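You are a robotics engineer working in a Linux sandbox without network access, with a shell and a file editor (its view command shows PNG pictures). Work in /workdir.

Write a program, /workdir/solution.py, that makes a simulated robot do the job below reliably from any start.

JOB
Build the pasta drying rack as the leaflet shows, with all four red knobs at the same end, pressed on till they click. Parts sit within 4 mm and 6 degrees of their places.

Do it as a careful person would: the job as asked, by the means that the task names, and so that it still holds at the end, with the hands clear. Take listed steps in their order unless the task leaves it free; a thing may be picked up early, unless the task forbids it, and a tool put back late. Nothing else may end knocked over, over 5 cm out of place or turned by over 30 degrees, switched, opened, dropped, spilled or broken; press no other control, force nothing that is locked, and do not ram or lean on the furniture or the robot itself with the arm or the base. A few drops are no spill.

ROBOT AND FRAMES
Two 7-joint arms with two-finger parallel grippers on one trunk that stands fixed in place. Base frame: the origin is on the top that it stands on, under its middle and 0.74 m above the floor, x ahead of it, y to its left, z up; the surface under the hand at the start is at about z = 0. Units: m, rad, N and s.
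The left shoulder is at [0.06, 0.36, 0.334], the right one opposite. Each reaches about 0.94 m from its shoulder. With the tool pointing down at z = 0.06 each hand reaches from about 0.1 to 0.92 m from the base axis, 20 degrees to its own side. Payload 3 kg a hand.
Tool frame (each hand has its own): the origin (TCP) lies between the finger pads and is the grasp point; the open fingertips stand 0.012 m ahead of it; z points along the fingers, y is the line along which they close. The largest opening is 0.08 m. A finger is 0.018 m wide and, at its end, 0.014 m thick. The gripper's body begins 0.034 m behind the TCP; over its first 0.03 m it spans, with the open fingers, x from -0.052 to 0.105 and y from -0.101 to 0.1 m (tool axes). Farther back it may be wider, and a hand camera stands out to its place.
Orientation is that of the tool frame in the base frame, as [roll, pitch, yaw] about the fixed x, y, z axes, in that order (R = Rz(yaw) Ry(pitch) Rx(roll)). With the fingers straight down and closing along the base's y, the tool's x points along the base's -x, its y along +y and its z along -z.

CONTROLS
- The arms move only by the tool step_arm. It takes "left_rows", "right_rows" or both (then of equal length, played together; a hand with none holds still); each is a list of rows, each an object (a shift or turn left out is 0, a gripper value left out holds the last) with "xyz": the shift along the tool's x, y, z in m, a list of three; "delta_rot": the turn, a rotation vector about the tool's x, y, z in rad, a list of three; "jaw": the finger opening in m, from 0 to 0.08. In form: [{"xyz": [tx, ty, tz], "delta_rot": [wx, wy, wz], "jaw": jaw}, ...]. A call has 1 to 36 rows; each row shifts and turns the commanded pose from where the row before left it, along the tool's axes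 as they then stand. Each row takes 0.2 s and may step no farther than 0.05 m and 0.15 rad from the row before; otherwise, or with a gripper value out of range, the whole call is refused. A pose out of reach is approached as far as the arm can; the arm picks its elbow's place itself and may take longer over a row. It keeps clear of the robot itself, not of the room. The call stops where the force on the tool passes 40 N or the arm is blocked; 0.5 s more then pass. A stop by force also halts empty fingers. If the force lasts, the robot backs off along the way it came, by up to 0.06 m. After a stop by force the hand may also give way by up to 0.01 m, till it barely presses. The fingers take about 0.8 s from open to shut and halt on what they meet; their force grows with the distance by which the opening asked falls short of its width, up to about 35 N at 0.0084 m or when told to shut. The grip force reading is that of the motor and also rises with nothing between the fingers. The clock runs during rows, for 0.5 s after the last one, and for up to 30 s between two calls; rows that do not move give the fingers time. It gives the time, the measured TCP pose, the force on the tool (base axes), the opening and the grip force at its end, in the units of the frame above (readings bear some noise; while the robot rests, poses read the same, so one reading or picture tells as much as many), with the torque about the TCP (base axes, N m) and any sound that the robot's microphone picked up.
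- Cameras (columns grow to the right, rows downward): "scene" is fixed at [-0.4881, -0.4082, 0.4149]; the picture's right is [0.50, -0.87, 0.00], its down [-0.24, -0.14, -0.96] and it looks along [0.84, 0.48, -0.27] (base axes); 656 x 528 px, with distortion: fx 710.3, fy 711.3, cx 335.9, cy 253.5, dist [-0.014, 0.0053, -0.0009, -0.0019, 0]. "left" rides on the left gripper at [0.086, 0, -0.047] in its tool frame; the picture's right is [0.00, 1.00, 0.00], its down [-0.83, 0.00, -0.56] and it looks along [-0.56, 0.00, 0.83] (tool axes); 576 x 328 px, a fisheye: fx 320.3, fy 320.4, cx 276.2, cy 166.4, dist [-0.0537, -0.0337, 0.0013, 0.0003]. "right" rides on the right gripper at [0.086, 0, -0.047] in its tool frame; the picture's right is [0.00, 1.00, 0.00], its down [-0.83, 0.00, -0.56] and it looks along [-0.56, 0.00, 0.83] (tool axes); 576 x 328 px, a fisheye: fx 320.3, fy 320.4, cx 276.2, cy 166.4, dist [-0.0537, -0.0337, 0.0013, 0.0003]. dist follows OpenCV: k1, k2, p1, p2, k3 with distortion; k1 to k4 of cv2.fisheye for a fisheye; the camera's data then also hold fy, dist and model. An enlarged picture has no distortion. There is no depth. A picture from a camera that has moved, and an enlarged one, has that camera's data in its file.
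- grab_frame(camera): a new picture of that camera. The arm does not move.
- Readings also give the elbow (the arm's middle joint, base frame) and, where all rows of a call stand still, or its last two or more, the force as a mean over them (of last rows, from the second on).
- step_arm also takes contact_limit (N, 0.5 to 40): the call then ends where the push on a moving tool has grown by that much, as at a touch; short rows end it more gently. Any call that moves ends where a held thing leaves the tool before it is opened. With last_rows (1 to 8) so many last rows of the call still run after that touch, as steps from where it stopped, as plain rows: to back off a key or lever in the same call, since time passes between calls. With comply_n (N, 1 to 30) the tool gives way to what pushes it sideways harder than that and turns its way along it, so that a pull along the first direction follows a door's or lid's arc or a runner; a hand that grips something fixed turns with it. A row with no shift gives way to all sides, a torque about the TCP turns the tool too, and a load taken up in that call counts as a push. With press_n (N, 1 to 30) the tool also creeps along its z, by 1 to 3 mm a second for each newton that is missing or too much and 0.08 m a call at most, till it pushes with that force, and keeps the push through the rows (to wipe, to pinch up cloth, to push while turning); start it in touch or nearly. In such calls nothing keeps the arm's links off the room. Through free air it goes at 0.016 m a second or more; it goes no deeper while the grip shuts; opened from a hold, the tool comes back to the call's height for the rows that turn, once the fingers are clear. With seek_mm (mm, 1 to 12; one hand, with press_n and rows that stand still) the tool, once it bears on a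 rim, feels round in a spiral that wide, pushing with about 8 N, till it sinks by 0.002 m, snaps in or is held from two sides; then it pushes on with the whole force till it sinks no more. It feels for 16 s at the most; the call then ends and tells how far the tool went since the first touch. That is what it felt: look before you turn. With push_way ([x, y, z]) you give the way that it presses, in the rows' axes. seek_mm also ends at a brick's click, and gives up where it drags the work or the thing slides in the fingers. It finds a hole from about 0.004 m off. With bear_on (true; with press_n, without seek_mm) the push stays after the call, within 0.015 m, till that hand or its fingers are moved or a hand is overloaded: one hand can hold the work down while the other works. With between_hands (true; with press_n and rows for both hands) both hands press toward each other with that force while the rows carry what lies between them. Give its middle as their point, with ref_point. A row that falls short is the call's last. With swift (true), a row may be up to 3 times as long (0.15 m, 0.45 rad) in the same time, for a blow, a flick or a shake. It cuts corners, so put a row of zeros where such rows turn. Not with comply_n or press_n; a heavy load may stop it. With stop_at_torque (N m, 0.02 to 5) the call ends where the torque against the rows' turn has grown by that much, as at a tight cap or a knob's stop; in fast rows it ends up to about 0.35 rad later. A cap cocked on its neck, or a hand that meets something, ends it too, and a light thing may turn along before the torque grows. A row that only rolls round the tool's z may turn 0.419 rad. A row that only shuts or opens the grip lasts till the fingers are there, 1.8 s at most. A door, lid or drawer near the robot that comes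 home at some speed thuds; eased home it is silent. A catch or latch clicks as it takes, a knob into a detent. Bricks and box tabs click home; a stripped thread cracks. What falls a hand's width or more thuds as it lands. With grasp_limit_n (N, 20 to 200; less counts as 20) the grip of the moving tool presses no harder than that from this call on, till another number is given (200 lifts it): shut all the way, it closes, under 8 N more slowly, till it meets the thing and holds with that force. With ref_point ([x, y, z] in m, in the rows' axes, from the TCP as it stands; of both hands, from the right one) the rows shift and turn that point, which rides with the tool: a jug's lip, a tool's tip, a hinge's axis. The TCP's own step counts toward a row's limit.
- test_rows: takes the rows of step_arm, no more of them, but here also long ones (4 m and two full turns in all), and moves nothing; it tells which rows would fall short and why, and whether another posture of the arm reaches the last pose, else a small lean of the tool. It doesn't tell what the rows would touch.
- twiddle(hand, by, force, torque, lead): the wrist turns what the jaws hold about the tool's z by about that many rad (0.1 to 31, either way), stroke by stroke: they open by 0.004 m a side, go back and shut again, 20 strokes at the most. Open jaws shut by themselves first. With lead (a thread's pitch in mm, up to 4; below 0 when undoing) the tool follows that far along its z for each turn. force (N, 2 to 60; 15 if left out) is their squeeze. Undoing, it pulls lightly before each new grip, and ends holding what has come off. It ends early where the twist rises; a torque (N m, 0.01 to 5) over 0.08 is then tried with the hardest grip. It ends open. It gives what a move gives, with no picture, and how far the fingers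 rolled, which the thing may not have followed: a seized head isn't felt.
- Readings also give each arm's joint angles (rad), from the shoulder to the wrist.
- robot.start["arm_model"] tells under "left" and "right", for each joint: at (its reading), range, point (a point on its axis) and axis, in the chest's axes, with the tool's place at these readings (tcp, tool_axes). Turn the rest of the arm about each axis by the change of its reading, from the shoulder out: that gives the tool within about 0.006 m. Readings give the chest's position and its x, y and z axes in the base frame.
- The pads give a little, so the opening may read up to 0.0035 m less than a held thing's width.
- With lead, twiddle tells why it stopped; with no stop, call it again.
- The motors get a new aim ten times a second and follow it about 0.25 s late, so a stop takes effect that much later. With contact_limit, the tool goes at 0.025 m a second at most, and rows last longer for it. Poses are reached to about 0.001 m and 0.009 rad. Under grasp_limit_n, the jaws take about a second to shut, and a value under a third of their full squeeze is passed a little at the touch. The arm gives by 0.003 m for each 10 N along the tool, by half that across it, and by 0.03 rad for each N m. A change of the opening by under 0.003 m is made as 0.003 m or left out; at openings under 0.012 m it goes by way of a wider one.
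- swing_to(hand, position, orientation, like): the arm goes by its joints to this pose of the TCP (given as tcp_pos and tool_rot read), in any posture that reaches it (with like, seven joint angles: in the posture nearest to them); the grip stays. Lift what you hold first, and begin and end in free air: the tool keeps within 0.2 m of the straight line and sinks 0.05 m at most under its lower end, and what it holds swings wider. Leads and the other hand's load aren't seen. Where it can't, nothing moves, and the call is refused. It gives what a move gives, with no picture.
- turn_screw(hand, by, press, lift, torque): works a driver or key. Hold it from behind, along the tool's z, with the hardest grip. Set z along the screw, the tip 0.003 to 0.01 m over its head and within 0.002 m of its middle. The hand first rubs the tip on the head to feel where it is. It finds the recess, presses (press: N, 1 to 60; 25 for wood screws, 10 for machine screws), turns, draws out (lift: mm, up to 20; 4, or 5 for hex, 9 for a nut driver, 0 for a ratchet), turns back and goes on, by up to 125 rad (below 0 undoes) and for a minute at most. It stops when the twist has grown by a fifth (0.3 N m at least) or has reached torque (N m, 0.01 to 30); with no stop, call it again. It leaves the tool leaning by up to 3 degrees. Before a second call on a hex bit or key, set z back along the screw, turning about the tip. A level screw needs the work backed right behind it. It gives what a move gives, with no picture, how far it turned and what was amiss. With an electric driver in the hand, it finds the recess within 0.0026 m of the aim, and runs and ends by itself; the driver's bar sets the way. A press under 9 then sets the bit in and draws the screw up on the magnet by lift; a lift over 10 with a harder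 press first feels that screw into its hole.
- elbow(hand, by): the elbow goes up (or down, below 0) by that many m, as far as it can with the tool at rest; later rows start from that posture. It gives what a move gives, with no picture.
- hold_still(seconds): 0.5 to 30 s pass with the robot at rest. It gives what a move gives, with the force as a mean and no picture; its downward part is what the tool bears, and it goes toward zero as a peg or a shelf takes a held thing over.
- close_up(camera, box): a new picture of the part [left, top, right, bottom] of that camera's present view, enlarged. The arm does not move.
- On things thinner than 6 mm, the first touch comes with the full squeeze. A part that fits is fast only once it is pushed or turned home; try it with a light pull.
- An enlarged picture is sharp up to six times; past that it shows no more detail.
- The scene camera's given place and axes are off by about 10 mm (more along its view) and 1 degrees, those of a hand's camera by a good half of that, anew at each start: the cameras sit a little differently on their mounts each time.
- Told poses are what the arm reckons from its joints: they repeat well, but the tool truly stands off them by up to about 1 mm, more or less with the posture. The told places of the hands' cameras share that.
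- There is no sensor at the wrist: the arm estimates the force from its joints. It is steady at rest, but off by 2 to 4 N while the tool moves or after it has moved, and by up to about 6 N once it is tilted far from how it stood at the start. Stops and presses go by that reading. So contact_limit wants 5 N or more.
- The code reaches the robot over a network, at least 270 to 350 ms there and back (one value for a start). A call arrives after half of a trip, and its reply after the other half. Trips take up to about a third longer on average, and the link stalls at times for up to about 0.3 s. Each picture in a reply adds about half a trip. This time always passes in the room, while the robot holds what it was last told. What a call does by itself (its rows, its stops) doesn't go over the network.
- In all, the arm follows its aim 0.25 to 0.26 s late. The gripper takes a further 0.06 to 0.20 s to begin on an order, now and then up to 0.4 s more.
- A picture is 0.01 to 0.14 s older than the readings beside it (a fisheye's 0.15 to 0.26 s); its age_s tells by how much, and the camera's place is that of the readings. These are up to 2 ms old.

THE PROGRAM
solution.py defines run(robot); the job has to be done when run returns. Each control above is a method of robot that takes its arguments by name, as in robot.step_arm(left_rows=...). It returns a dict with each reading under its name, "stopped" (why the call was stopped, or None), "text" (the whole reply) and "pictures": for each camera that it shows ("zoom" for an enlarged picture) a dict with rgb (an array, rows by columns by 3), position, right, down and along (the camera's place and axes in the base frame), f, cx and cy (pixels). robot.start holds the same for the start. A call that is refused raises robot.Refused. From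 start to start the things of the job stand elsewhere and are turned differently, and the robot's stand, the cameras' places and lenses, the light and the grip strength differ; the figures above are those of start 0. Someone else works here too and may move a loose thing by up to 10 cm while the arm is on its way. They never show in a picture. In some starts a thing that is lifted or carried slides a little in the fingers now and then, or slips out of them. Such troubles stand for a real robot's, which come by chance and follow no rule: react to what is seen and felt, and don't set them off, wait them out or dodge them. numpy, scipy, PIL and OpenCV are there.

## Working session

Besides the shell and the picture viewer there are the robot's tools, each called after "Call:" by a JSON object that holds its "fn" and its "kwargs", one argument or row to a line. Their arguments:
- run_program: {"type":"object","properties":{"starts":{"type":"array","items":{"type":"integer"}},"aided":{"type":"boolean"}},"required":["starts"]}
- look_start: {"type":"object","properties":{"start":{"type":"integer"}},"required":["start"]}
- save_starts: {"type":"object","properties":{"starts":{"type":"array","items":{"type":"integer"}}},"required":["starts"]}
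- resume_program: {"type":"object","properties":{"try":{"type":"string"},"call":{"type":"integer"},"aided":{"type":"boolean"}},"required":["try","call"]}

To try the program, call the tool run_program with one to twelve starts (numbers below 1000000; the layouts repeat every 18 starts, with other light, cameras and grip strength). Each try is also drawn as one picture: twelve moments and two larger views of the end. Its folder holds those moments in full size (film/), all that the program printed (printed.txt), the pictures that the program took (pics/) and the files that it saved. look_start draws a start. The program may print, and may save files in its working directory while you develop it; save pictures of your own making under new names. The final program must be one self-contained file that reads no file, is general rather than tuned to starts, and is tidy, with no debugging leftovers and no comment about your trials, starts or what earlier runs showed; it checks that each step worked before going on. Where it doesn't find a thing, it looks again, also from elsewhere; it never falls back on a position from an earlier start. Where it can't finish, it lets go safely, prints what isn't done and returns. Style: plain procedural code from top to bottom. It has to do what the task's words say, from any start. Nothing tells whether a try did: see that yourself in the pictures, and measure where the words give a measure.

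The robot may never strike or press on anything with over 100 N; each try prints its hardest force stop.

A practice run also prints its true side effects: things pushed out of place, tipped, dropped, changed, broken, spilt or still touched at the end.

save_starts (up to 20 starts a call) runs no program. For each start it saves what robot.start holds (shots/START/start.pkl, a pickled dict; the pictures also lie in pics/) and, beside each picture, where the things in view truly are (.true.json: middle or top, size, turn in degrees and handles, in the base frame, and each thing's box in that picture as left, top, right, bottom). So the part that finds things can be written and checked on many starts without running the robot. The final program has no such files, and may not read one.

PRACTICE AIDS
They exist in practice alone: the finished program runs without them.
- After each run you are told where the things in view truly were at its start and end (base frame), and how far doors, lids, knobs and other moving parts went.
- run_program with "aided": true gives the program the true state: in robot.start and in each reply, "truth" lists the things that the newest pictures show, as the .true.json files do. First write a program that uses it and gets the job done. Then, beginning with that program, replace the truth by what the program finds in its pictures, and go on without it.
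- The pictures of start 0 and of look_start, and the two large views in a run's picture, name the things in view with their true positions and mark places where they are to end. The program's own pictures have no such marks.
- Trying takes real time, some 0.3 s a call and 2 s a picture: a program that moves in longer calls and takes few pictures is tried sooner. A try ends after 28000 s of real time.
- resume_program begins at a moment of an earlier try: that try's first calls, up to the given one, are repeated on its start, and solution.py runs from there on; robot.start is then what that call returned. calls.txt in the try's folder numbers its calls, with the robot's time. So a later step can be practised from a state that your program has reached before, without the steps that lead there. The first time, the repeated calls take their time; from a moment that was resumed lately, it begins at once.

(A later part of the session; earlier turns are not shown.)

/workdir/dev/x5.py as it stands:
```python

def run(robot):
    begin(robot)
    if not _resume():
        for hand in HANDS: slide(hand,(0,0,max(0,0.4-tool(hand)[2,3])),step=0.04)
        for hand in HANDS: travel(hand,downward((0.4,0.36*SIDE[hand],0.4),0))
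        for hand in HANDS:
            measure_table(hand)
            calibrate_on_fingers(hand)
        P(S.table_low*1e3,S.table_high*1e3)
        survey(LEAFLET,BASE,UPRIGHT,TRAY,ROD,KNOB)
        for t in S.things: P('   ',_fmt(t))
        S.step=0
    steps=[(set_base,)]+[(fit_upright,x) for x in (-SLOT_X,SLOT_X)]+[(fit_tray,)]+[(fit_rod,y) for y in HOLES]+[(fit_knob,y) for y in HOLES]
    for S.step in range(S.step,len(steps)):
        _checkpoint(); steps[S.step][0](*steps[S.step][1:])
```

```bash
cd /workdir && wc -l src/* dev/* && cat build.sh res.sh tr.sh && cat src/a_geom.py
```

```text
   217 src/a_geom.py
   224 src/b_motion.py
   213 src/c_vision.py
   195 src/d_find.py
   207 src/e_handle.py
    62 src/f_base.py
   167 src/g_upright.py
    20 src/y_begin.py
    73 dev/dbg.py
    11 dev/ed.py
    95 dev/kin.py
    90 dev/lib0.py
    70 dev/off.py
    16 dev/show.py
    68 dev/vis0.py
    45 dev/x0.py
    35 dev/x1.py
    30 dev/x2.py
    42 dev/x3.py
     9 dev/x4.py
    16 dev/x5.py
    13 dev/x6.py
    33 dev/x7.py
  1951 total
#!/bin/bash
# usage: build.sh [dev/xN.py ...]  (always appends the debug wrapper)
cd /workdir && cat src/*.py "$@" dev/dbg.py > solution.py && python3 -m py_compile solution.py && wc -l solution.py
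#!/bin/bash
# usage: res.sh RUN CALL [dev file] : build with the state saved at that call
cd /workdir && ./build.sh ${3:-dev/x5.py} && python3 - "$1" "$2" <<'X'
import sys,zlib,base64
b=open('/workdir/runs/%s/state%s.pkl'%tuple(sys.argv[1:3]),'rb').read()
open('/workdir/solution.py','a').write('_N0=%s\n_STATE=%r\n'%(sys.argv[2],base64.b64encode(zlib.compress(b))))
X
#!/bin/bash
# usage: tr.sh RUN [from-pattern]
for d in /workdir/runs/$1*; do echo "== $(basename $d)"; sed -n "/${2:-set_base}/,\$p" $d/trace.txt | sed 's/  */ /g; s/\[ /[/g; s/, /,/g' | cut -c1-${3:-260}; done
"""Builds the pasta drying rack in the leaflet's order: base, uprights, tray, rods, knobs.

Parts are found with the hand cameras by fitting models of their edges. The right hand sets
the base, the uprights, the tray and the knobs; the left hand threads the rods. While one hand
fits a part, the other one watches or backs it.

Poses are 4 x 4 matrices in the robot's base frame; angles in arguments are in degrees.
"""
from itertools import islice, product
from types import SimpleNamespace

import cv2
import numpy as np
from numpy.linalg import inv, norm
from scipy.ndimage import gaussian_filter1d
from scipy.spatial.distance import cdist
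from scipy.spatial.transform import Rotation

HANDS = ('left', 'right')
OTHER = {'left': 'right', 'right': 'left'}
SIDE = {'left': 1, 'right': -1}
OPEN = 0.08

S = SimpleNamespace()  # the robot, its readings and what is known of the table; see begin()


class Setback(Exception):
    """A step did not go as it should."""


def require(condition, trouble):
    if not condition:
        raise Setback(trouble)


# ---------------------------------------------------------------- geometry

def frame(origin=(0, 0, 0), axes=np.eye(3)):
    pose = np.eye(4)
    pose[:3, :3], pose[:3, 3] = axes, origin
    return pose


def shift(x=0., y=0., z=0.):
    return frame((x, y, z))


def rotation(vector):
    return cv2.Rodrigues(np.array(vector, float))[0]


def turn(axis, degrees):
    return frame(axes=rotation(np.eye(3)['xyz'.index(axis)] * np.radians(degrees)))


def twist(six):
    return frame(six[:3], rotation(six[3:6]))


def gap(a, b):
    """The shift and the rotation vector that lead from pose a to pose b."""
    return np.r_[b[:3, 3] - a[:3, 3], cv2.Rodrigues(b[:3, :3] @ a[:3, :3].T)[0].ravel()]


def apply(pose, points):
    return np.asarray(points, float) @ pose[:3, :3].T + pose[:3, 3]


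def unit(vectors):
    return vectors / np.maximum(norm(vectors, axis=-1, keepdims=True), 1e-12)


def yaw_of(pose):
    return np.degrees(np.arctan2(pose[1, 0], pose[0, 0]))


def level(origin, yaw):
    return frame(origin) @ turn('z', yaw)


def downward(origin, heading, tilt=0., roll=0.):
    """A tool pose with the fingers down and the camera looking toward heading.

    tilt leans the wrist toward the heading, roll leans it to the right of the heading.
    """
    return level(origin, heading) @ turn('x', roll) @ turn('y', 180 + tilt)


def between(a, b, share):
    way = gap(a, b) * share
    return frame(a[:3, 3] + way[:3], rotation(way[3:]) @ a[:3, :3])


# ---------------------------------------------------------------- models of the parts
# An edge sample is a row: point, tangent, the normals of the two faces that meet there, and
# a radius for the outline of a cylinder. A block is a box given by two opposite corners.

def line(a, b, face=(0, 0, 0), other=(0, 0, 0), radius=0., every=0.003, inset=0.0015):
    a, b = np.array(a, float), np.array(b, float)
    length, way = norm(b - a), unit(b - a)
    along = np.linspace(inset, length - inset, max(3, int(length / every)))
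    return np.c_[a + along[:, None] * way, np.tile(np.r_[way, face, other, radius], (len(along), 1))]


def circle(x, radius, facing, y=0., hole=False, count=24):
    angle = np.arange(count) * 2 * np.pi / count
    out = np.c_[0 * angle, np.cos(angle), np.sin(angle)]
    face = np.tile([facing, 0, 0], (count, 1))
    return np.c_[(x, y, 0) + radius * out, np.cross([1, 0, 0], out), face, face if hole else out, 0 * angle]


def barrel(start, end, radius, every):
    return np.vstack([line((start, 0, 0), (end, 0, 0), radius=r, every=every) for r in (radius, -radius)])


def block_edges(block, every=0.003, inset=0.0015):
    corner, axis, lines = np.array(block, float), np.eye(3), []
    for i, s, t in product(range(3), (0, 1), (0, 1)):
        j, k = (i + 1) % 3, (i + 2) % 3
        foot = axis[j] * corner[s, j] + axis[k] * corner[t, k]
        lines.append(line(foot + axis[i] * corner[0, i], foot + axis[i] * corner[1, i],
                          axis[j] * (2 * s - 1), axis[k] * (2 * t - 1), every=every, inset=inset))
    return np.vstack(lines)


def skin(blocks, every=0.013):
    """Points spread over the faces of blocks."""
    points = []
    for low, high in np.array(blocks):
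        ticks = [np.linspace(a, b, 2 + int((b - a) / every)) for a, b in zip(low, high)]
        grid = np.array(list(product(*ticks)))
        points.append(grid[((grid == low) | (grid == high)).any(1)])
    return np.vstack(points)


def model(name, blocks, edges, hides=False, glossy=False, every=0.013):
    """A shape. One that hides is taken to block the view; of a glossy one only the colour is trusted."""
    blocks = np.array(blocks)
    low, high = blocks.min((0, 1)), blocks.max((0, 1))
    return SimpleNamespace(name=name, blocks=blocks, edges=np.vstack(edges), hides=hides, glossy=glossy,
                           skin=skin(blocks, every), middle=(low + high) / 2, radius=norm(high - low) / 2,
                           core=skin(0.6 * blocks + 0.4 * blocks.mean(1, keepdims=True), every / 2))


# The base's origin is the middle of its top; x runs along it, from the heads to the knobs.
BASE_TOP, SLOT_X, SLOT_DEPTH = 0.032, 0.09, 0.022
SLAB = ((-0.1248, -0.0598, -BASE_TOP), (0.1248, 0.0598, -0.0002))
BASE = model('base', [SLAB], [block_edges(SLAB, 0.004)]
             + [line((x + d, -0.02, -0.0002), (x + d, 0.02, -0.0002))
                for x in (-SLOT_X, SLOT_X) for d in (-0.0068, 0.0068)], hides=True)

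# An upright's origin is the middle of its row of holes; x runs through them.
HOLES, POST = (-0.066, -0.022, 0.022, 0.066), 0.15
BAR = ((-0.006, -0.085, -0.018), (0.006, 0.085, 0.018))
LEG = ((-0.006, -0.02, -POST + 0.0003), (0.006, 0.02, -0.018))
T_EDGES = np.vstack([block_edges(BAR), block_edges(LEG)])
UPRIGHT = model('upright', [BAR, LEG],
                [T_EDGES[(abs(T_EDGES[:, 2] + 0.018) > 1e-4) | (abs(T_EDGES[:, 1]) > 0.021)]]
                + [circle(0.006 * s, 0.0055, s, y, True, 16) for s in (-1, 1) for y in HOLES], hides=True)

# The tray's origin is the middle of its underside.
TRAY_HEIGHT = 0.016
PAN = ((-0.065, -0.025, 0.0005), (0.065, 0.025, TRAY_HEIGHT - 0.0005))
RIM = [(0.0647 * x, 0.0247 * y, 0.0151) for x, y in ((1, 1), (-1, 1), (-1, -1), (1, -1))]
TRAY = model('tray', [PAN], [line(RIM[i - 1], RIM[i], inset=0.007) for i in range(4)], glossy=True)

# A rod's origin is the shoulder under its head; x runs to its tip.
SHAFT, HEAD = 0.206, 0.016
ROD = model('rod', [((0, -0.005, -0.005), (SHAFT, 0.005, 0.005)), ((-HEAD, -0.009, -0.009), (0, 0.009, 0.009))],
            [barrel(0.004, SHAFT - 0.002, 0.005, 0.003), barrel(0.003 - HEAD, 0, 0.0093, 0.001),
             circle(0, 0.0093, 1), circle(-HEAD, 0.0063, -1), circle(SHAFT, 0.003, 1, count=16)])

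# A knob's origin is its middle; x runs from its mouth to its closed end.
KNOB_HALF, KNOB_RADIUS = 0.01, 0.011
KNOB = model('knob', [((-KNOB_HALF, -0.01, -0.01), (KNOB_HALF, 0.01, 0.01))],
             [barrel(-KNOB_HALF, 0.007, KNOB_RADIUS, 0.001), circle(-KNOB_HALF, KNOB_RADIUS, -1, count=48),
              circle(KNOB_HALF, 0.008, 1, count=32), circle(-KNOB_HALF, 0.006, -1, hole=True)])

# The leaflet's origin is the middle of its foot; x runs along the foot and the sheet leans toward y.
LEAFLET = model('leaflet', [((-0.21, 0.015 * i, 0), (0.21, 0.195, 0.0265 * (i + 1))) for i in range(10)],
                [line((x, 0, 0), end, every=0.006) for x in (-0.21, 0.21) for end in ((0, 0, 0), (x, 0.15, 0.265))],
                every=0.06)

# The hand in its tool frame: palm, the boxes on its back and front, and a finger's sharp edges.
BODY = [((-0.021, -0.102, -0.1), (0.021, 0.102, -0.035)), ((-0.052, -0.018, -0.082), (-0.021, 0.018, -0.044)),
        ((0.07, -0.014, -0.082), (0.105, 0.014, -0.047)), ((0.021, -0.006, -0.1), (0.07, 0.006, -0.065)),
        ((-0.04, -0.09, -0.13), (0.04, 0.09, -0.1))]
BODY_SKIN = skin(BODY)
FINGER_LINES = 1e-3 * np.array([
    [(8.96, 9.47, 7.18), (9.23, 9.39, -7.59)], [(9.11, 14.26, 7.51), (9.33, 14.3, -7.98)],
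    [(9.42, 16.23, -6.84), (10.56, 24.52, -21.03)], [(7.76, 2.24, 10.9), (8.43, 10.08, 10.5)],
    [(-6.5, 1.38, -6.18), (-6.81, 7.38, -6.2)], [(10.87, 10.79, -22.84), (10.65, 15.15, -22.58)]])


def finger_edges(opening):
    return np.vstack([line(*((ends + (0, opening / 2, 0)) * (1, side, 1)), every=0.0008, inset=0.0012)
                      for ends in FINGER_LINES for side in (-1, 1)])


def finger_blocks(opening):
    finger = np.array([((-0.009, 0, -0.008), (0.009, 0.0145, 0.011)),
                       ((-0.01, 0.008, -0.016), (0.01, 0.021, -0.008)),
                       ((-0.0105, 0.01, -0.035), (0.0105, 0.026, -0.016))]) + (0, opening / 2, 0)
    return np.vstack([finger, np.sort(finger * (1, -1, 1), axis=1)])


def placed_blocks(items):
    """For (blocks, pose) pairs: each block's transform from the base frame, and its half size."""
    into = [inv(pose @ frame((low + high) / 2)) for blocks, pose in items for low, high in blocks]
    half = [(high - low) / 2 for blocks, pose in items for low, high in blocks]
    return np.reshape(into, (-1, 4, 4)), np.reshape(half, (-1, 1, 3))


def in_blocks(into, points):
    return points @ into[:, :3, :3].transpose(0, 2, 1) + into[:, None, :3, 3]
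```

```bash
cd /workdir && cat src/b_motion.py
```

```text
# ---------------------------------------------------------------- readings

def call(control, **arguments):
    reply = getattr(S.robot, control)(**arguments)
    S.read.update(reply)
    return reply


def tool(hand):
    return frame(S.read[hand + '_tcp_pos'], Rotation.from_euler('xyz', S.read[hand + '_tool_rot']).as_matrix())


def joints(hand):
    return np.array(S.read[hand + '_joint angles'])


def opening(hand):
    return S.read[hand + '_gripper_width']


def force(hand):
    return np.array(S.read[hand + '_wrist_force'])


def note(shape, pose, fitted=False):
    """Enters a thing in the list of what stands on the table."""
    thing = SimpleNamespace(shape=shape, pose=pose, fitted=fitted)
    S.things.append(thing)
    return thing


def forget(thing):
    S.things = [other for other in S.things if other is not thing]


def hand_blocks(hand):
    return np.vstack([BODY, finger_blocks(opening(hand))]), tool(hand)


# ---------------------------------------------------------------- reach and clearance

def forward(hand, angles):
    """The tool's pose, and a point on each joint's axis with that axis, at these joint angles."""
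    arm, pose, points, axes = S.arm[hand], S.chest, [], []
    for axis, point, angle in zip(arm.axes, arm.points, angles - arm.at):
        points.append(apply(pose, point))
        axes.append(pose[:3, :3] @ axis)
        spin = rotation(axis * angle)
        pose = pose @ frame(point - spin @ point, spin)
    return pose @ arm.tool, np.array(points), np.array(axes)


def posture(hand, goal, angles=None):
    """Joint angles with the elbow up that reach the goal with some room to spare, or None."""
    low, high = S.arm[hand].low, S.arm[hand].high
    if angles is None:
        wrist = apply(goal, (0, 0, -0.2)) - S.arm[hand].points[0]
        bearing, heading = np.arctan2(wrist[1], wrist[0]), np.arctan2(-goal[0, 1], goal[1, 1])
        middle = (low[6] + high[6]) / 2
        roll = (SIDE[hand] * (heading - bearing) - middle + np.pi) % (2 * np.pi) - np.pi + middle
        angles = np.array([-SIDE[hand] * bearing, -0.3, 0, 2.3, 0, 1.1, roll])
    for step in range(40):
        pose, points, axes = forward(hand, angles)
        error = gap(pose, goal)
        if step > 8 and norm(error) < 2e-4:
            return angles if norm((points[4] - points[0])[:2]) > 0.16 or points[4][2] > 0.5 else None
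        jacobian = np.vstack([np.cross(axes, pose[:3, 3] - points).T, axes.T])
        inverse = jacobian.T @ inv(jacobian @ jacobian.T + 1e-4 * np.eye(6))
        wish = np.maximum(0, low + 0.3 - angles) - np.maximum(0, angles - high + 0.3)
        wish[2] -= 0.3 * angles[2]
        change = inverse @ error + (step < 8) * (wish - inverse @ jacobian @ wish)
        angles = np.clip(angles + change * 0.4 / max(0.4, abs(change).max()), low, high)
    return None


def arm_balls(hand, pose, points, axes):
    """Middles and radii of balls that cover an arm from its foot to the hand's flange."""
    shoulder, elbow, wrist, forearm = points[0], points[3], points[4], -SIDE[hand] * axes[4]
    links = ((shoulder * (1, 1, 0.2), shoulder, 0.075),
             (shoulder - 0.07 * axes[1], shoulder + 0.07 * axes[1], 0.065),
             (shoulder, points[2], 0.07),
             (elbow - 0.055 * axes[3], elbow + 0.055 * axes[3], 0.062),
             (wrist - 0.33 * forearm, wrist, 0.06),
             (wrist - 0.2 * forearm, wrist - 0.08 * SIDE[hand] * axes[5], 0.055),
             (apply(pose, (0, 0, -0.14)), apply(pose, (0, 0, -0.26)), 0.052))
    return np.vstack([np.linspace(a, b, 5) for a, b, _ in links]), np.repeat([link[2] for link in links], 5)


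def surroundings(hand, apart=()):
    """What this hand has to keep off, apart from the things named."""
    other = OTHER[hand]
    items = [(thing.shape.blocks, thing.pose) for thing in S.things if not any(thing is a for a in apart)]
    items.append(hand_blocks(other))
    if S.held[other]:
        items.append((S.held[other].shape.blocks, tool(other) @ S.held[other].pose))
    return placed_blocks(items) + arm_balls(other, *forward(other, joints(other)))


def clearance(hand, angles, around, jaw, load=None):
    """The least distance of the arm, the hand and its load from their surroundings."""
    into, half, other_balls, other_radii = around
    pose, points, axes = forward(hand, angles)
    balls, radii = arm_balls(hand, pose, points, axes)
    ends = [BODY_SKIN, skin(finger_blocks(jaw), 0.02)] + ([apply(load.pose, load.shape.skin)] if load else [])
    ends = apply(pose, np.vstack(ends))
    middles, sizes = np.vstack([ends, balls[15:]]), np.r_[np.zeros(len(ends)), radii[15:]]
    beyond = abs(in_blocks(into, middles)) - half
    to_things = norm(np.maximum(beyond, 0), axis=2) + np.minimum(beyond.max(2), 0) - sizes
    to_other = cdist(other_balls, middles) - other_radii[:, None] - sizes - 0.015
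    to_own = cdist(balls[:10], ends) - radii[:10, None]
    to_mast = norm(middles[:, :2], axis=1) - sizes - 0.01
    to_bounds = np.c_[S.table_high - middles, middles - S.table_low] - sizes[:, None]
    return min(distances.min(initial=1) for distances in (to_things, to_other, to_own, to_mast, to_bounds))


def reachable(hand, poses, jaw, apart=(), margin=0.001, load=None):
    """Whether the hand can stand at each of these poses in turn without touching anything."""
    around, angles = surroundings(hand, apart), None
    for pose in poses:
        angles = posture(hand, pose, angles)
        if angles is None or clearance(hand, angles, around, jaw, load) < margin:
            return False
    return True


# ---------------------------------------------------------------- moving

def rows_between(a, b, step, spin):
    way = gap(a, b)
    count = int(np.ceil(max(1, norm(way[:3]) / step, norm(way[3:]) / spin)))
    poses = [between(a, b, i / count) for i in range(count + 1)]
    steps = [gap(frame(), inv(p) @ q) for p, q in zip(poses, poses[1:])]
    return [{'xyz': six[:3].tolist(), 'delta_rot': six[3:].tolist()} for six in steps]


def move(hand, *poses, step=0.02, spin=0.13, **options):
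    """Goes straight through these poses; tells whether it got to the last one."""
    rows = sum((rows_between(a, b, step, spin) for a, b in zip((S.aim[hand],) + poses, poses)), [])
    for first in range(0, len(rows), 36):
        if call('step_arm', **{hand + '_rows': rows[first:first + 36]}, **options)['stopped']:
            break
    left_over = gap(tool(hand), poses[-1])
    arrived = not S.read['stopped'] and norm(left_over[:3]) < 0.004 and norm(left_over[3:]) < 0.03
    S.aim[hand] = poses[-1] if arrived else tool(hand)
    return arrived


def slide(hand, way, **options):
    return move(hand, frame(way) @ S.aim[hand], **options)


def set_jaw(hand, width, **options):
    call('step_arm', **{hand + '_rows': [{'jaw': width}]}, **options)
    return opening(hand)


def swing(hand, goal, angles):
    try:
        call('swing_to', hand=hand, position=goal[:3, 3].tolist(), like=angles.tolist(),
             orientation=Rotation.from_matrix(goal[:3, :3]).as_euler('xyz').tolist())
    except S.robot.Refused:
        return False
    S.aim[hand] = tool(hand) if S.read['stopped'] else goal
    return not S.read['stopped']


def rest_pose(hand):
    return downward((0.38, np.clip(0.47 * SIDE[hand], S.table_low[1] + 0.14, S.table_high[1] - 0.14), 0.38), 0)


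def ladder(hand, pose, angles, room):
    """Rungs (pose, joint angles, clearance) by which the hand can climb from a pose into the open."""
    rungs = [(pose, angles, room(angles))]
    while len(rungs) < 14 and rungs[-1][0][2, 3] < 0.5:
        pose, angles, clear = rungs[-1]
        for way in ((0, 0, 1), (1, 0, 1), (-1, 0, 1), (0, -SIDE[hand], 1), (0, SIDE[hand], 1), (1, 0, 0)):
            step = frame(0.035 * unit(np.array(way))) @ pose
            bent = posture(hand, step, angles)
            if bent is not None and room(bent) > min(0.015, max(clear, rungs[0][2]) - 0.001):
                rungs.append((step, bent, room(bent)))
                break
        else:
            break
    return rungs


def route(hand, goal, end):
    """The rungs up from the hand's place and down to the goal between which it can swing, or None."""
    around = surroundings(hand)

    def room(angles):
        return clearance(hand, angles, around, opening(hand), S.held[hand])

    def clear(first, last):
        length = abs(last[1] - first[1]).max()
        shares = sorted(np.linspace(0, 1, 2 + int(length / 0.07))[1:-1], key=lambda share: share * 8.1 % 1)
        return all(room(first[1] + share * (last[1] - first[1])) + 0.002
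                   > min(0.017, first[2] + 0.02 * length * share, last[2] + 0.02 * length * (1 - share))
                   for share in shares)

    up, down = ladder(hand, S.aim[hand], joints(hand), room), ladder(hand, goal, end, room)
    for i, j in sorted(product(range(len(up)), range(len(down))), key=sum):
        if min(up[i][2], down[j][2]) > 0.008 and clear(up[i], down[j]):
            return up[:i + 1], down[j::-1]
    return None


def travel(hand, goal):
    """Takes the hand through free air to the goal; tells whether it got there."""
    end = posture(hand, goal)
    way = None if end is None else route(hand, goal, end)
    if way is None:
        return False
    up, down = ([rung[0] for rung in rungs[1:]] for rungs in way)
    return ((not up or move(hand, *up, step=0.04)) and swing(hand, *way[1][0][:2])
            and (not down or move(hand, *down)))


def park(hand):
    if norm(gap(tool(hand), rest_pose(hand))) > 0.03:
        return travel(hand, rest_pose(hand))
    return True
```

```bash
cd /workdir && cat src/c_vision.py src/d_find.py
```

```text
# ---------------------------------------------------------------- pictures

def told_pose(picture):
    axes = np.c_[picture['right'], picture['down'], picture['along']]
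    return frame(picture['position'], Rotation.from_matrix(axes).as_matrix())


def exact_tool(hand, picture=None):
    """The tool's pose by way of its camera's told place, which bears less noise than the readings."""
    told = told_pose(picture or call('grab_frame', camera=hand)['pictures'][hand])
    mounts = S.mounts[hand]
    mounts[tuple(np.round(joints(hand), 1))] = inv(tool(hand)) @ told
    mean = np.mean(list(mounts.values()), axis=0)
    return told @ inv(frame(mean[:3, 3], Rotation.from_matrix(mean[:3, :3]).as_matrix()))


def snap(hand, point, half):
    """An undistorted close-up from this hand that reaches half to either side of the point."""
    lens = S.lens[hand]
    height, width = lens['rgb'].shape[:2]
    seen = apply(inv(tool(hand) @ S.eye[hand]), point)
    ends = (seen[:2] + [(-half, 0), (half, 0)]) / max(seen[2], 0.02)
    matrix = np.array([[lens['f'], 0, lens['cx']], [0, lens['fy'], lens['cy']], [0, 0, 1]])
    ends = cv2.fisheye.distortPoints(ends[None], matrix, np.array(lens['dist'], float))[0]
    left, row = int(np.clip(ends[0, 0], 0, width - 40)), int(np.clip(ends[:, 1].mean(), 8, height - 8))
    box = [left, row - 8, int(np.clip(ends[1, 0], left + 40, width)), row + 8]
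    picture = call('close_up', camera=hand, box=box)['pictures']['zoom']
    pose = exact_tool(hand, picture)
    return SimpleNamespace(rgb=picture['rgb'].astype(np.float32), f=picture['f'], hand=hand, tool=pose,
                           centre=np.array([picture['cx'], picture['cy']]) - 0.5, pose=pose @ S.eye[hand],
                           opening=opening(hand), hands=[hand_blocks(h) for h in HANDS])


def viewpoint(hand, point, heading, elevation, distance):
    """The tool pose whose camera sees the point from that far, toward heading, from that elevation."""
    sight = np.interp(elevation, (30, 90), (42, 20))  # angle of the line of sight off the fingers
    pose = downward((0, 0, 0), heading, elevation - 90 + sight)
    ray = (turn('z', heading) @ turn('y', elevation))[:3, 0]
    pose[:3, 3] = point - distance * ray - apply(pose, S.eye[hand][:3, 3])
    return pose


def look(hand, point, half, stations):
    """A close-up from the first of the stations (heading, elevation, distance) that the hand gets to."""
    for station in stations:
        pose = viewpoint(hand, np.array(point), *station)
        if reachable(hand, [pose], opening(hand), margin=0.015, load=S.held[hand]) and travel(hand, pose):
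            return snap(hand, point, half)
    raise Setback(f'the {hand} hand found no place to look from')


def look_down(hand, point, half, distance):
    bearing = np.degrees(np.arctan2(*(np.array(point) - S.arm[hand].points[0])[1::-1]))
    stations = [(bearing / 2 + h, e, distance + d) for d in (0, 0.08, 0.16, 0.24) for e in (90, 100, 75)
                for h in (0, 50, -50)]
    return look(hand, point, half, stations)


def in_hue(picture):
    """The picture without its shadows and highlights."""
    rgb = picture.rgb + 4
    return SimpleNamespace(**{**vars(picture), 'rgb': 400 * rgb / rgb.sum(2, keepdims=True)})


def project(picture, points):
    """Pixels of points given in the camera's frame."""
    return points[..., :2] / np.maximum(points[..., 2:], 1e-3) * picture.f + picture.centre


# ---------------------------------------------------------------- fitting models to edges

WIDE = (0.006, 0.004, 0.002, 0.001)  # how far edges are sought in each round of a fit from a rough guess


def outline(picture, edges, seen):
    """The samples that face the camera, for a model posed at seen in the camera's frame."""
    toward = unit(inv(seen)[:3, 3] - edges[:, :3])
    points = edges[:, :3] + edges[:, 12:] * unit(np.cross(edges[:, 3:6], toward))
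    ahead = apply(seen, points)
    pixels = project(picture, ahead)
    tangents = unit(project(picture, apply(seen, points + 1e-4 * edges[:, 3:6])) - pixels)
    facing = np.maximum((edges[:, 6:9] * toward).sum(1), (edges[:, 9:12] * toward).sum(1)) >= 0
    inside = ((pixels > 4) & (pixels < np.array(picture.rgb.shape[1::-1]) - 5)).all(1)
    keep = facing & inside & (ahead[:, 2] > 0.02)
    return points[keep], pixels[keep], tangents[keep], ahead[keep, 2]


def scan(picture, edges, seen, reach):
    """Colour steps within reach (m) across the model's edges: their offsets (px) and strengths."""
    points, pixels, tangents, depth = outline(picture, edges, seen)
    if len(points) < 8:
        return None
    span = max(2., reach * picture.f / np.median(depth))
    normals, offsets = tangents[:, ::-1] * (-1, 1), np.arange(-span - 3, span + 3, 0.5)
    across = pixels[:, None] + offsets[:, None] * normals[:, None]
    strips = np.array([cv2.remap(picture.rgb, (across + a * tangents[:, None]).astype(np.float32), None,
                                 cv2.INTER_CUBIC, borderMode=cv2.BORDER_REPLICATE) for a in range(-2, 3)])
    slope = 2 * norm(gaussian_filter1d(strips.mean(0), 1.6, axis=1, order=1), axis=2)
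    skew = norm(gaussian_filter1d(strips[3:].sum(0) - strips[:2].sum(0), 1.6, axis=1), axis=2) / 6
    before, here, after = slope[:, :-2], slope[:, 1:-1], slope[:, 2:]
    peak = (here > before) & (here >= after) & (here > np.maximum(2.5, 2 * skew[:, 1:-1]))
    offsets = offsets[1:-1] + peak * 0.25 * (before - after) / np.minimum(before - 2 * here + after, -1e-6)
    return SimpleNamespace(picture=picture, points=points, pixels=pixels, normals=normals, span=span,
                           offsets=offsets, strength=peak * here / (here + 8),
                           near=np.maximum(1.2, 0.0004 * picture.f / depth))


def fit(views, spread, reaches):
    """Fits parameters, expected within spread of zero, to views (picture, edges, parameters -> seen).

    Gives the parameters and the share of the model that lies on edges, in which rare directions count more.
    """
    values, spread = np.zeros(len(spread)), np.maximum(spread, 1e-7)
    for reach in reaches:
        scans = [(scan(picture, edges, place(values), reach), place) for picture, edges, place in views]
        scans = [(s, place) for s, place in scans if s]
        if not scans:
            return values, 0.

        def offsets(trial):
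            return [((project(s.picture, apply(place(trial), s.points)) - s.pixels) * s.normals).sum(1)
                    for s, place in scans]

        for narrow in (0.7, 0.5, 0.35, 0.25):
            now, misses, weights = offsets(values), [], []
            for at, (s, _) in zip(now, scans):
                score = s.strength * np.exp(-0.5 * ((s.offsets - at[:, None]) / max(0.7, s.span * narrow)) ** 2)
                best = np.arange(len(at)), score.argmax(1)
                misses.append(s.offsets[best] - at)
                weights.append(score[best])
            now, misses, weights = map(np.concatenate, (now, misses, weights))
            slopes = np.array([np.concatenate(offsets(values + e)) - now for e in 1e-6 * np.eye(len(values))]) / 1e-6
            weighted = 0.1 * slopes * weights
            values = values + np.linalg.solve(weighted @ slopes.T + np.diag(spread ** -2),
                                              weighted @ misses - values / spread ** 2)
    on_edge = (abs(misses) < np.concatenate([s.near for s, _ in scans])) & (weights > 0)
    rarity = np.concatenate([1 / (abs(s.normals @ s.normals.T) > 0.8).sum(1) for s, _ in scans])
    return values, (on_edge.mean() + on_edge @ rarity / max(rarity.sum(), 2 * len(scans))) / 2


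def in_sight(eye, points, hands, apart=()):
    """Which of the points no hand or known thing hides from a camera at eye."""
    things = [t for t in S.things if t.shape.hides and not any(t is a for a in apart)]
    into, half = placed_blocks(hands + [(t.shape.blocks, t.pose) for t in things])
    eye = in_blocks(into, eye[None, :3, 3])
    rays = in_blocks(into, points) - eye + 1e-9
    a, b = (half - 0.0005 - eye) / rays, (0.0005 - half - eye) / rays
    enter, leave = np.minimum(a, b).max(2), np.maximum(a, b).min(2)
    return ~((enter < leave) & (enter * norm(rays, axis=2) > 0.03) & (enter < 1)).any(0)


def locate(pictures, shape, guess, spread, reaches=(0.004, 0.002, 0.001), apart=(), pointing=0.):
    """Refines a part's pose within spread (three shifts in m, three turns in rad, in its own axes).

    With pointing (rad), the pictures' own poses are corrected too, so that they agree on the part.
    """
    def eye(i, values):
        return pictures[i].pose @ frame(axes=rotation([*values[6 + 2 * i:8 + 2 * i], 0]))

    itself = note(shape, guess)
    views = [(in_hue(p) if shape.glossy else p,
              shape.edges[in_sight(p.pose, apply(guess, shape.edges[:, :3]), p.hands, apart)],
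              lambda values, i=i: inv(eye(i, values)) @ guess @ twist(values)) for i, p in enumerate(pictures)]
    forget(itself)
    values, share = fit(views, np.r_[spread, [pointing] * 2 * len(pictures)], reaches)
    for i, picture in enumerate(pictures):
        picture.pose = eye(i, values)
    return guess @ twist(values), share


# ---------------------------------------------------------------- calibrating the hand cameras

def calibrate_on_fingers(hand):
    """Finds how the camera truly sits on the hand from its view of the fingers at three openings."""
    pictures = []
    for width in (0.012, 0.04, OPEN):
        set_jaw(hand, width)
        pictures.append(snap(hand, apply(tool(hand), (0, 0, -0.005)), 0.035 + width / 2))
    ticks = np.arange(-0.016, 0.0161, 0.0008)
    trials = np.array(list(product(ticks, ticks, ticks[::3])), np.float32)
    score = 0
    for picture in pictures:
        points, _, tangents, _ = outline(picture, finger_edges(picture.opening)[::3], inv(S.eye[hand]))
        smooth = cv2.GaussianBlur(picture.rgb, (0, 0), 0.005 * picture.f)
        dx, dy = (cv2.Sobel(smooth, -1, *order) for order in ((1, 0), (0, 1)))
        for point, tangent in zip(apply(inv(S.eye[hand]), points), tangents):
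            u, v = np.clip(np.rint(project(picture, point - trials)).astype(int), 0, len(smooth) - 1).T
            across = norm(dx[v, u] * tangent[1] - dy[v, u] * tangent[0], axis=1)
            along = norm(dx[v, u] * tangent[0] + dy[v, u] * tangent[1], axis=1)
            score = score + across / (across + 3 * along + 30)
    rough = S.eye[hand] @ frame(trials[score.argmax()])
    views = [(p, finger_edges(p.opening), lambda six: inv(twist(six) @ rough)) for p in pictures]
    six, share = fit(views, [0.005] * 3 + [0.02] * 3, (0.0015, 0.0008, 0.0004))
    if share > 0.7:
        S.eye[hand] = twist(six) @ rough
    return share > 0.7



def calibrate_on_base(hand):
    """Finds the camera's tilt, which the fingers show poorly, from three views of the base."""
    middle, mount = S.base.pose[:3, 3], S.eye[hand]
    pictures = [look(hand, middle, 0.15, [(heading * h, elevation, d) for d in (0.28, 0.36, 0.44) for h in (1, 0.6)])
                for heading, elevation in ((-80 * SIDE[hand], 55), (0, 90), (80 * SIDE[hand], 80))]
    views = [(p, BASE.edges[in_sight(p.pose, apply(S.base.pose, BASE.edges[:, :3]), p.hands)],
              lambda values, p=p: inv(p.tool @ twist(values) @ mount) @ S.base.pose @ twist(values[6:]))
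             for p in pictures]
    spread = (0.0002, 0.0002, 0.0002, 0.002, 0.008, 0.002, 0.004, 0.004, 0.001, 0.001, 0.001, 0.03)
    values, share = fit(views, spread, WIDE)
    require(share > 0.6, 'the base is not where it was put')
    S.eye[hand], S.base.pose = twist(values) @ mount, S.base.pose @ twist(values[6:])
    return values[:6], values[6:], share

# ---------------------------------------------------------------- finding things

# How things may rest: length, width and height of the rectangle that shows from above, and the
# poses that the thing can have under it.
EITHER_WAY = (frame(), turn('z', 180))
RESTS = {
    'base': [(0.25, 0.12, BASE_TOP, [frame()])],
    'upright': [(0.17, 0.012, 0.178, [shift(z=-0.018) @ turn('z', 90)])],
    'tray': [(0.13, 0.05, 0.026, [shift(z=-TRAY_HEIGHT)])],
    'rod': [(SHAFT, 0.01, 0.027, [way @ shift(-SHAFT / 2) for way in EITHER_WAY])],
    'leaflet': [(0.42, 0, 0, EITHER_WAY)]}
REDNESS = {'base': (0.17, 0.7), 'upright': (0.15, 0.7), 'tray': (-0.3, 0.28), 'rod': (0.15, 0.6),
           'knob': (0.75, 4), 'leaflet': (0.07, 0.35)}
LEAST_SCORE = {'base': 0.85, 'upright': 0.8, 'tray': 0.8, 'rod': 0.55, 'knob': 0.5, 'leaflet': 0.6}
COUNT = {'leaflet': 1, 'base': 1, 'upright': 2, 'tray': 1, 'rod': 4, 'knob': 4}
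OVERVIEWS = {'left': ((0.38, 0.42), (0.36, 0.22)), 'right': ((0.36, -0.27), (0.31, -0.03))}


def redness(picture):
    """How much redder than the table each pixel is; a hand's first overview gives the table's colour."""
    rgb = cv2.GaussianBlur(picture.rgb, (0, 0), 1) + 4
    ratio = np.log(rgb[..., 0] / rgb[..., 1])
    return ratio - S.table.setdefault(picture.hand, np.percentile(ratio, 30))


def on_plane(picture, pixels, height):
    """Where the lines of sight through these pixels meet the level plane at that height."""
    rays = np.c_[(np.reshape(pixels, (-1, 2)) - picture.centre) / picture.f, np.ones(np.size(pixels) // 2)]
    rays, eye = rays @ picture.pose[:3, :3].T, picture.pose[:3, 3]
    return eye + rays * (height - eye[2]) / np.minimum(rays[:, 2:], -1e-3)


def rectangles(picture, length, width, height, cell=0.0016):
    """Scores and level poses of the rectangles of that size, at that height, whose sides show best."""
    middle = on_plane(picture, picture.centre, height)[0]
    size = int(np.clip(1.25 * norm(middle - picture.pose[:3, 3]) * len(picture.rgb) / picture.f / cell, 50, 600))
    lens = np.array([[picture.f, 0, picture.centre[0]], [0, picture.f, picture.centre[1]], [0, 0, 1]])
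    grid = cell * np.array([[1, 0, -size / 2], [0, 1, -size / 2], [0, 0, 0], [0, 0, 1 / cell]])
    rgb = cv2.GaussianBlur(picture.rgb, (0, 0), 0.5 * len(picture.rgb) / size)

    def sides(across, along, run, apart):
        edge = cv2.dilate(across / (across + 2 * along + 25), np.ones((3, 1)))
        edge = cv2.blur(edge, (int(run / cell) | 1, 1), borderType=cv2.BORDER_CONSTANT)
        edge = np.pad(edge, ((round(apart / cell / 2),) * 2, (0, 0)))
        return np.sqrt(abs(edge[-size:] * edge[:size]))

    peaks = []
    for yaw in np.arange(0, 180, 1.25):
        plane = level(middle, yaw) @ grid
        top = cv2.warpPerspective(rgb, lens @ (inv(picture.pose) @ plane)[:3], (size, size),
                                  flags=cv2.INTER_LINEAR | cv2.WARP_INVERSE_MAP, borderValue=[np.nan] * 3)
        dx, dy = (np.nan_to_num(np.sqrt(cv2.Sobel(top, -1, *order) ** 2 @ np.ones(3, np.float32)))
                  for order in ((1, 0), (0, 1)))
        score = cv2.blur(sides(dy, dx, length, width) * (1 + sides(dx.T, dy.T, width, length).T), (3, 3))
        rows, columns = np.nonzero((score == cv2.dilate(score, np.ones((7, 21)))) & (score > 0.35))
        peaks += [(score[r, c], yaw, (plane @ (c, r, 1))[:3]) for r, c in zip(rows, columns)]
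    found = []
    for score, yaw, place in sorted(peaks, key=lambda peak: -peak[0]):
        if len(found) < 14 and all(norm(apply(inv(pose), place) * (0.4, 1, 0)) > 0.006 for _, pose in found):
            found.append((score, level(place, yaw)))
    return found


def red_spots(picture, height):
    """Places of knob-sized red spots that are no part of a larger pattern."""
    scale = picture.f / norm(on_plane(picture, picture.centre, height)[0] - picture.pose[:3, 3])

    def blobs(mask, bridge):
        mask = cv2.morphologyEx(mask.astype(np.uint8), cv2.MORPH_CLOSE, np.ones((int(bridge * scale) | 1,) * 2))
        _, labels, stats, middles = cv2.connectedComponentsWithStats(mask)
        return labels, stats[:, cv2.CC_STAT_AREA] / (2 * KNOB_RADIUS * scale) ** 2, middles

    red = redness(picture) > REDNESS['knob'][0]
    labels, areas, _ = blobs(red, 0.024)
    _, areas, middles = blobs(red & (areas[labels] < 5), 0.005)
    inside = np.minimum(middles, len(red) - middles).min(1) > 0.035 * scale
    return on_plane(picture, middles[inside & (areas > 0.45) & (areas < 2.2)], height)


def guesses(picture, shape):
    """Scores and rough poses at which the picture may show a thing of this shape."""
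    if shape is KNOB:
        return [(1, level(place, yaw)) for place in red_spots(picture, 0.021) for yaw in range(0, 360, 30)]
    if shape is LEAFLET:
        silhouette = 1000 * np.clip(redness(picture), 0.03, 0.09).astype(np.float32)
        picture = SimpleNamespace(**{**vars(picture), 'rgb': np.dstack([silhouette] * 3)})
    return [(score, top @ lie) for *rectangle, lies in RESTS[shape.name]
            for score, top in rectangles(picture, *rectangle) for lie in lies]


def in_own_axes(pose, spread):
    """A spread given in the base frame's axes, as locate() takes it."""
    return np.sqrt(np.reshape(spread, (2, 3)) ** 2 @ pose[:3, :3] ** 2).ravel()


def looks_like(picture, shape, pose):
    """Whether most of a thing at this pose would be in sight, and its colour shows there."""
    points = apply(pose, shape.core)
    pixels = np.rint(project(picture, apply(inv(picture.pose), points))).astype(int)
    seen = ((pixels >= 0) & (pixels < len(picture.rgb))).all(1) & in_sight(picture.pose, points, picture.hands)
    low, high = REDNESS[shape.name]
    return seen.mean() > 0.6 and low < np.median(redness(picture)[pixels[seen, 1], pixels[seen, 0]]) < high


def vacant(shape, pose):
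    """Whether there is room on the table for a thing at this pose."""
    into, half = placed_blocks([(thing.shape.blocks, thing.pose) for thing in S.things])
    depth = (half - abs(in_blocks(into, apply(pose, shape.core)))).min(2).max(0, initial=-1)
    middle = apply(pose, shape.middle)
    on_table = np.minimum(S.table_high - middle, middle - S.table_low)[:2].min() > 0.04 and middle[0] > 0.05
    return on_table and np.mean(depth > -0.002) < 0.2 and depth.max() < 0.007


def detect(pictures, shape):
    """Notes and gives the missing things of this shape, as far as the pictures show them."""
    fits = []
    for picture in pictures:
        for score, guess in guesses(picture, shape):
            if vacant(shape, guess) and looks_like(picture, shape, guess):
                spread = in_own_axes(guess, (0.004, 0.004, 0.002, 0.005, 0.005, 0.2))
                pose, share = locate([picture], shape, guess, spread, WIDE)
                fits.append((score * share, pose))
    return [note(shape, pose) for score, pose in sorted(fits, key=lambda item: -item[0])
            if score > LEAST_SCORE[shape.name] and missing(shape) and vacant(shape, pose)]


def missing(shape):
    return sum(thing.shape is shape for thing in S.things) < COUNT[shape.name]


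def loose(shape):
    return [thing for thing in S.things if thing.shape is shape and not thing.fitted]


def table_edge(picture, start, end, outward):
    """How far the table reaches outward: up to the first long straight edge beyond the line from start to end."""
    grid = np.linspace(start, end, 100) + np.arange(0, 0.6, 0.002)[:, None, None] * outward
    pixels = project(picture, apply(inv(picture.pose), grid)).astype(np.float32)
    top = np.log(cv2.remap(cv2.GaussianBlur(picture.rgb, (0, 0), 1), pixels, None, cv2.INTER_LINEAR) + 10)
    share = (norm(top[6:] - top[:-6], axis=2) > 0.16).mean(1)
    return grid[np.argmax(share > 0.8 * share.max()) + 5, 0]


def measure_table(hand):
    """Finds the table's colour and its edges on this hand's side. The arms keep within the edges."""
    side = SIDE[hand]
    redness(look_down(hand, (0.38, 0.36 * side, 0), 0.39, 0.55))
    picture = snap(hand, (0.42, 0.56 * side, 0), 0.42)
    edge = table_edge(picture, (0.05, 0.5 * side, 0), (0.5, 0.5 * side, 0), (0, side, 0))
    (S.table_high if side > 0 else S.table_low)[1] = edge[1] + 0.01 * side
    if side < 0:
        S.table_high[0] = table_edge(picture, (0.55, -0.5, 0), (0.55, -0.2, 0), (1, 0, 0))[0] + 0.01


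def overviews(dx, dy):
    pictures = []
    for hand in HANDS:
        park(OTHER[hand])
        pictures += [look_down(hand, (x + dx, y + dy, 0), 0.39, 0.55) for x, y in OVERVIEWS[hand]]
    return pictures


def survey(*shapes):
    """Finds the loose things of these shapes afresh; looks from other places too while some are missing."""
    stale = sum(map(loose, shapes), [])
    for offset in ((0, 0), (0.06, 0.09), (0.03, -0.12)):
        pictures = overviews(*offset)
        for thing in stale:
            forget(thing)
        for shape in shapes:
            detect(pictures, shape)
        if not any(map(missing, shapes)):
            return


def examine(hand, thing):
    """Looks closely at a loose thing from two sides; gives it as it stands now, or None if it is gone."""
    shape, middle = thing.shape, apply(thing.pose, thing.shape.middle)
    half, distance = shape.radius + 0.04, shape.radius + 0.2
    above = look_down(hand, middle, half, distance)
    forget(thing)
    found = detect([above], shape)
    if not found:
        return None
    thing = min(found, key=lambda other: norm(apply(other.pose, shape.middle) - middle))
    across = (yaw_of(thing.pose) + 90 * (shape is not ROD)) % 180 - 90
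    stations = [(across + side + h, e, distance + d) for e in (55, 70) for h in (0, 25, -25, 50, -50)
                for d in (0, 0.1) for side in (0, 180)]
    aslant = look(hand, apply(thing.pose, shape.middle), half, stations)
    spread = in_own_axes(thing.pose, (0.003, 0.003, 0.005, 0.02, 0.02, 0.1))
    spread[3] *= shape.name not in ('rod', 'knob')
    thing.pose, share = locate([above, aslant], shape, thing.pose, spread, (0.008, 0.004, 0.002, 0.001),
                               [thing], 0.002)
    return thing if share > 0.5 else forget(thing)
```

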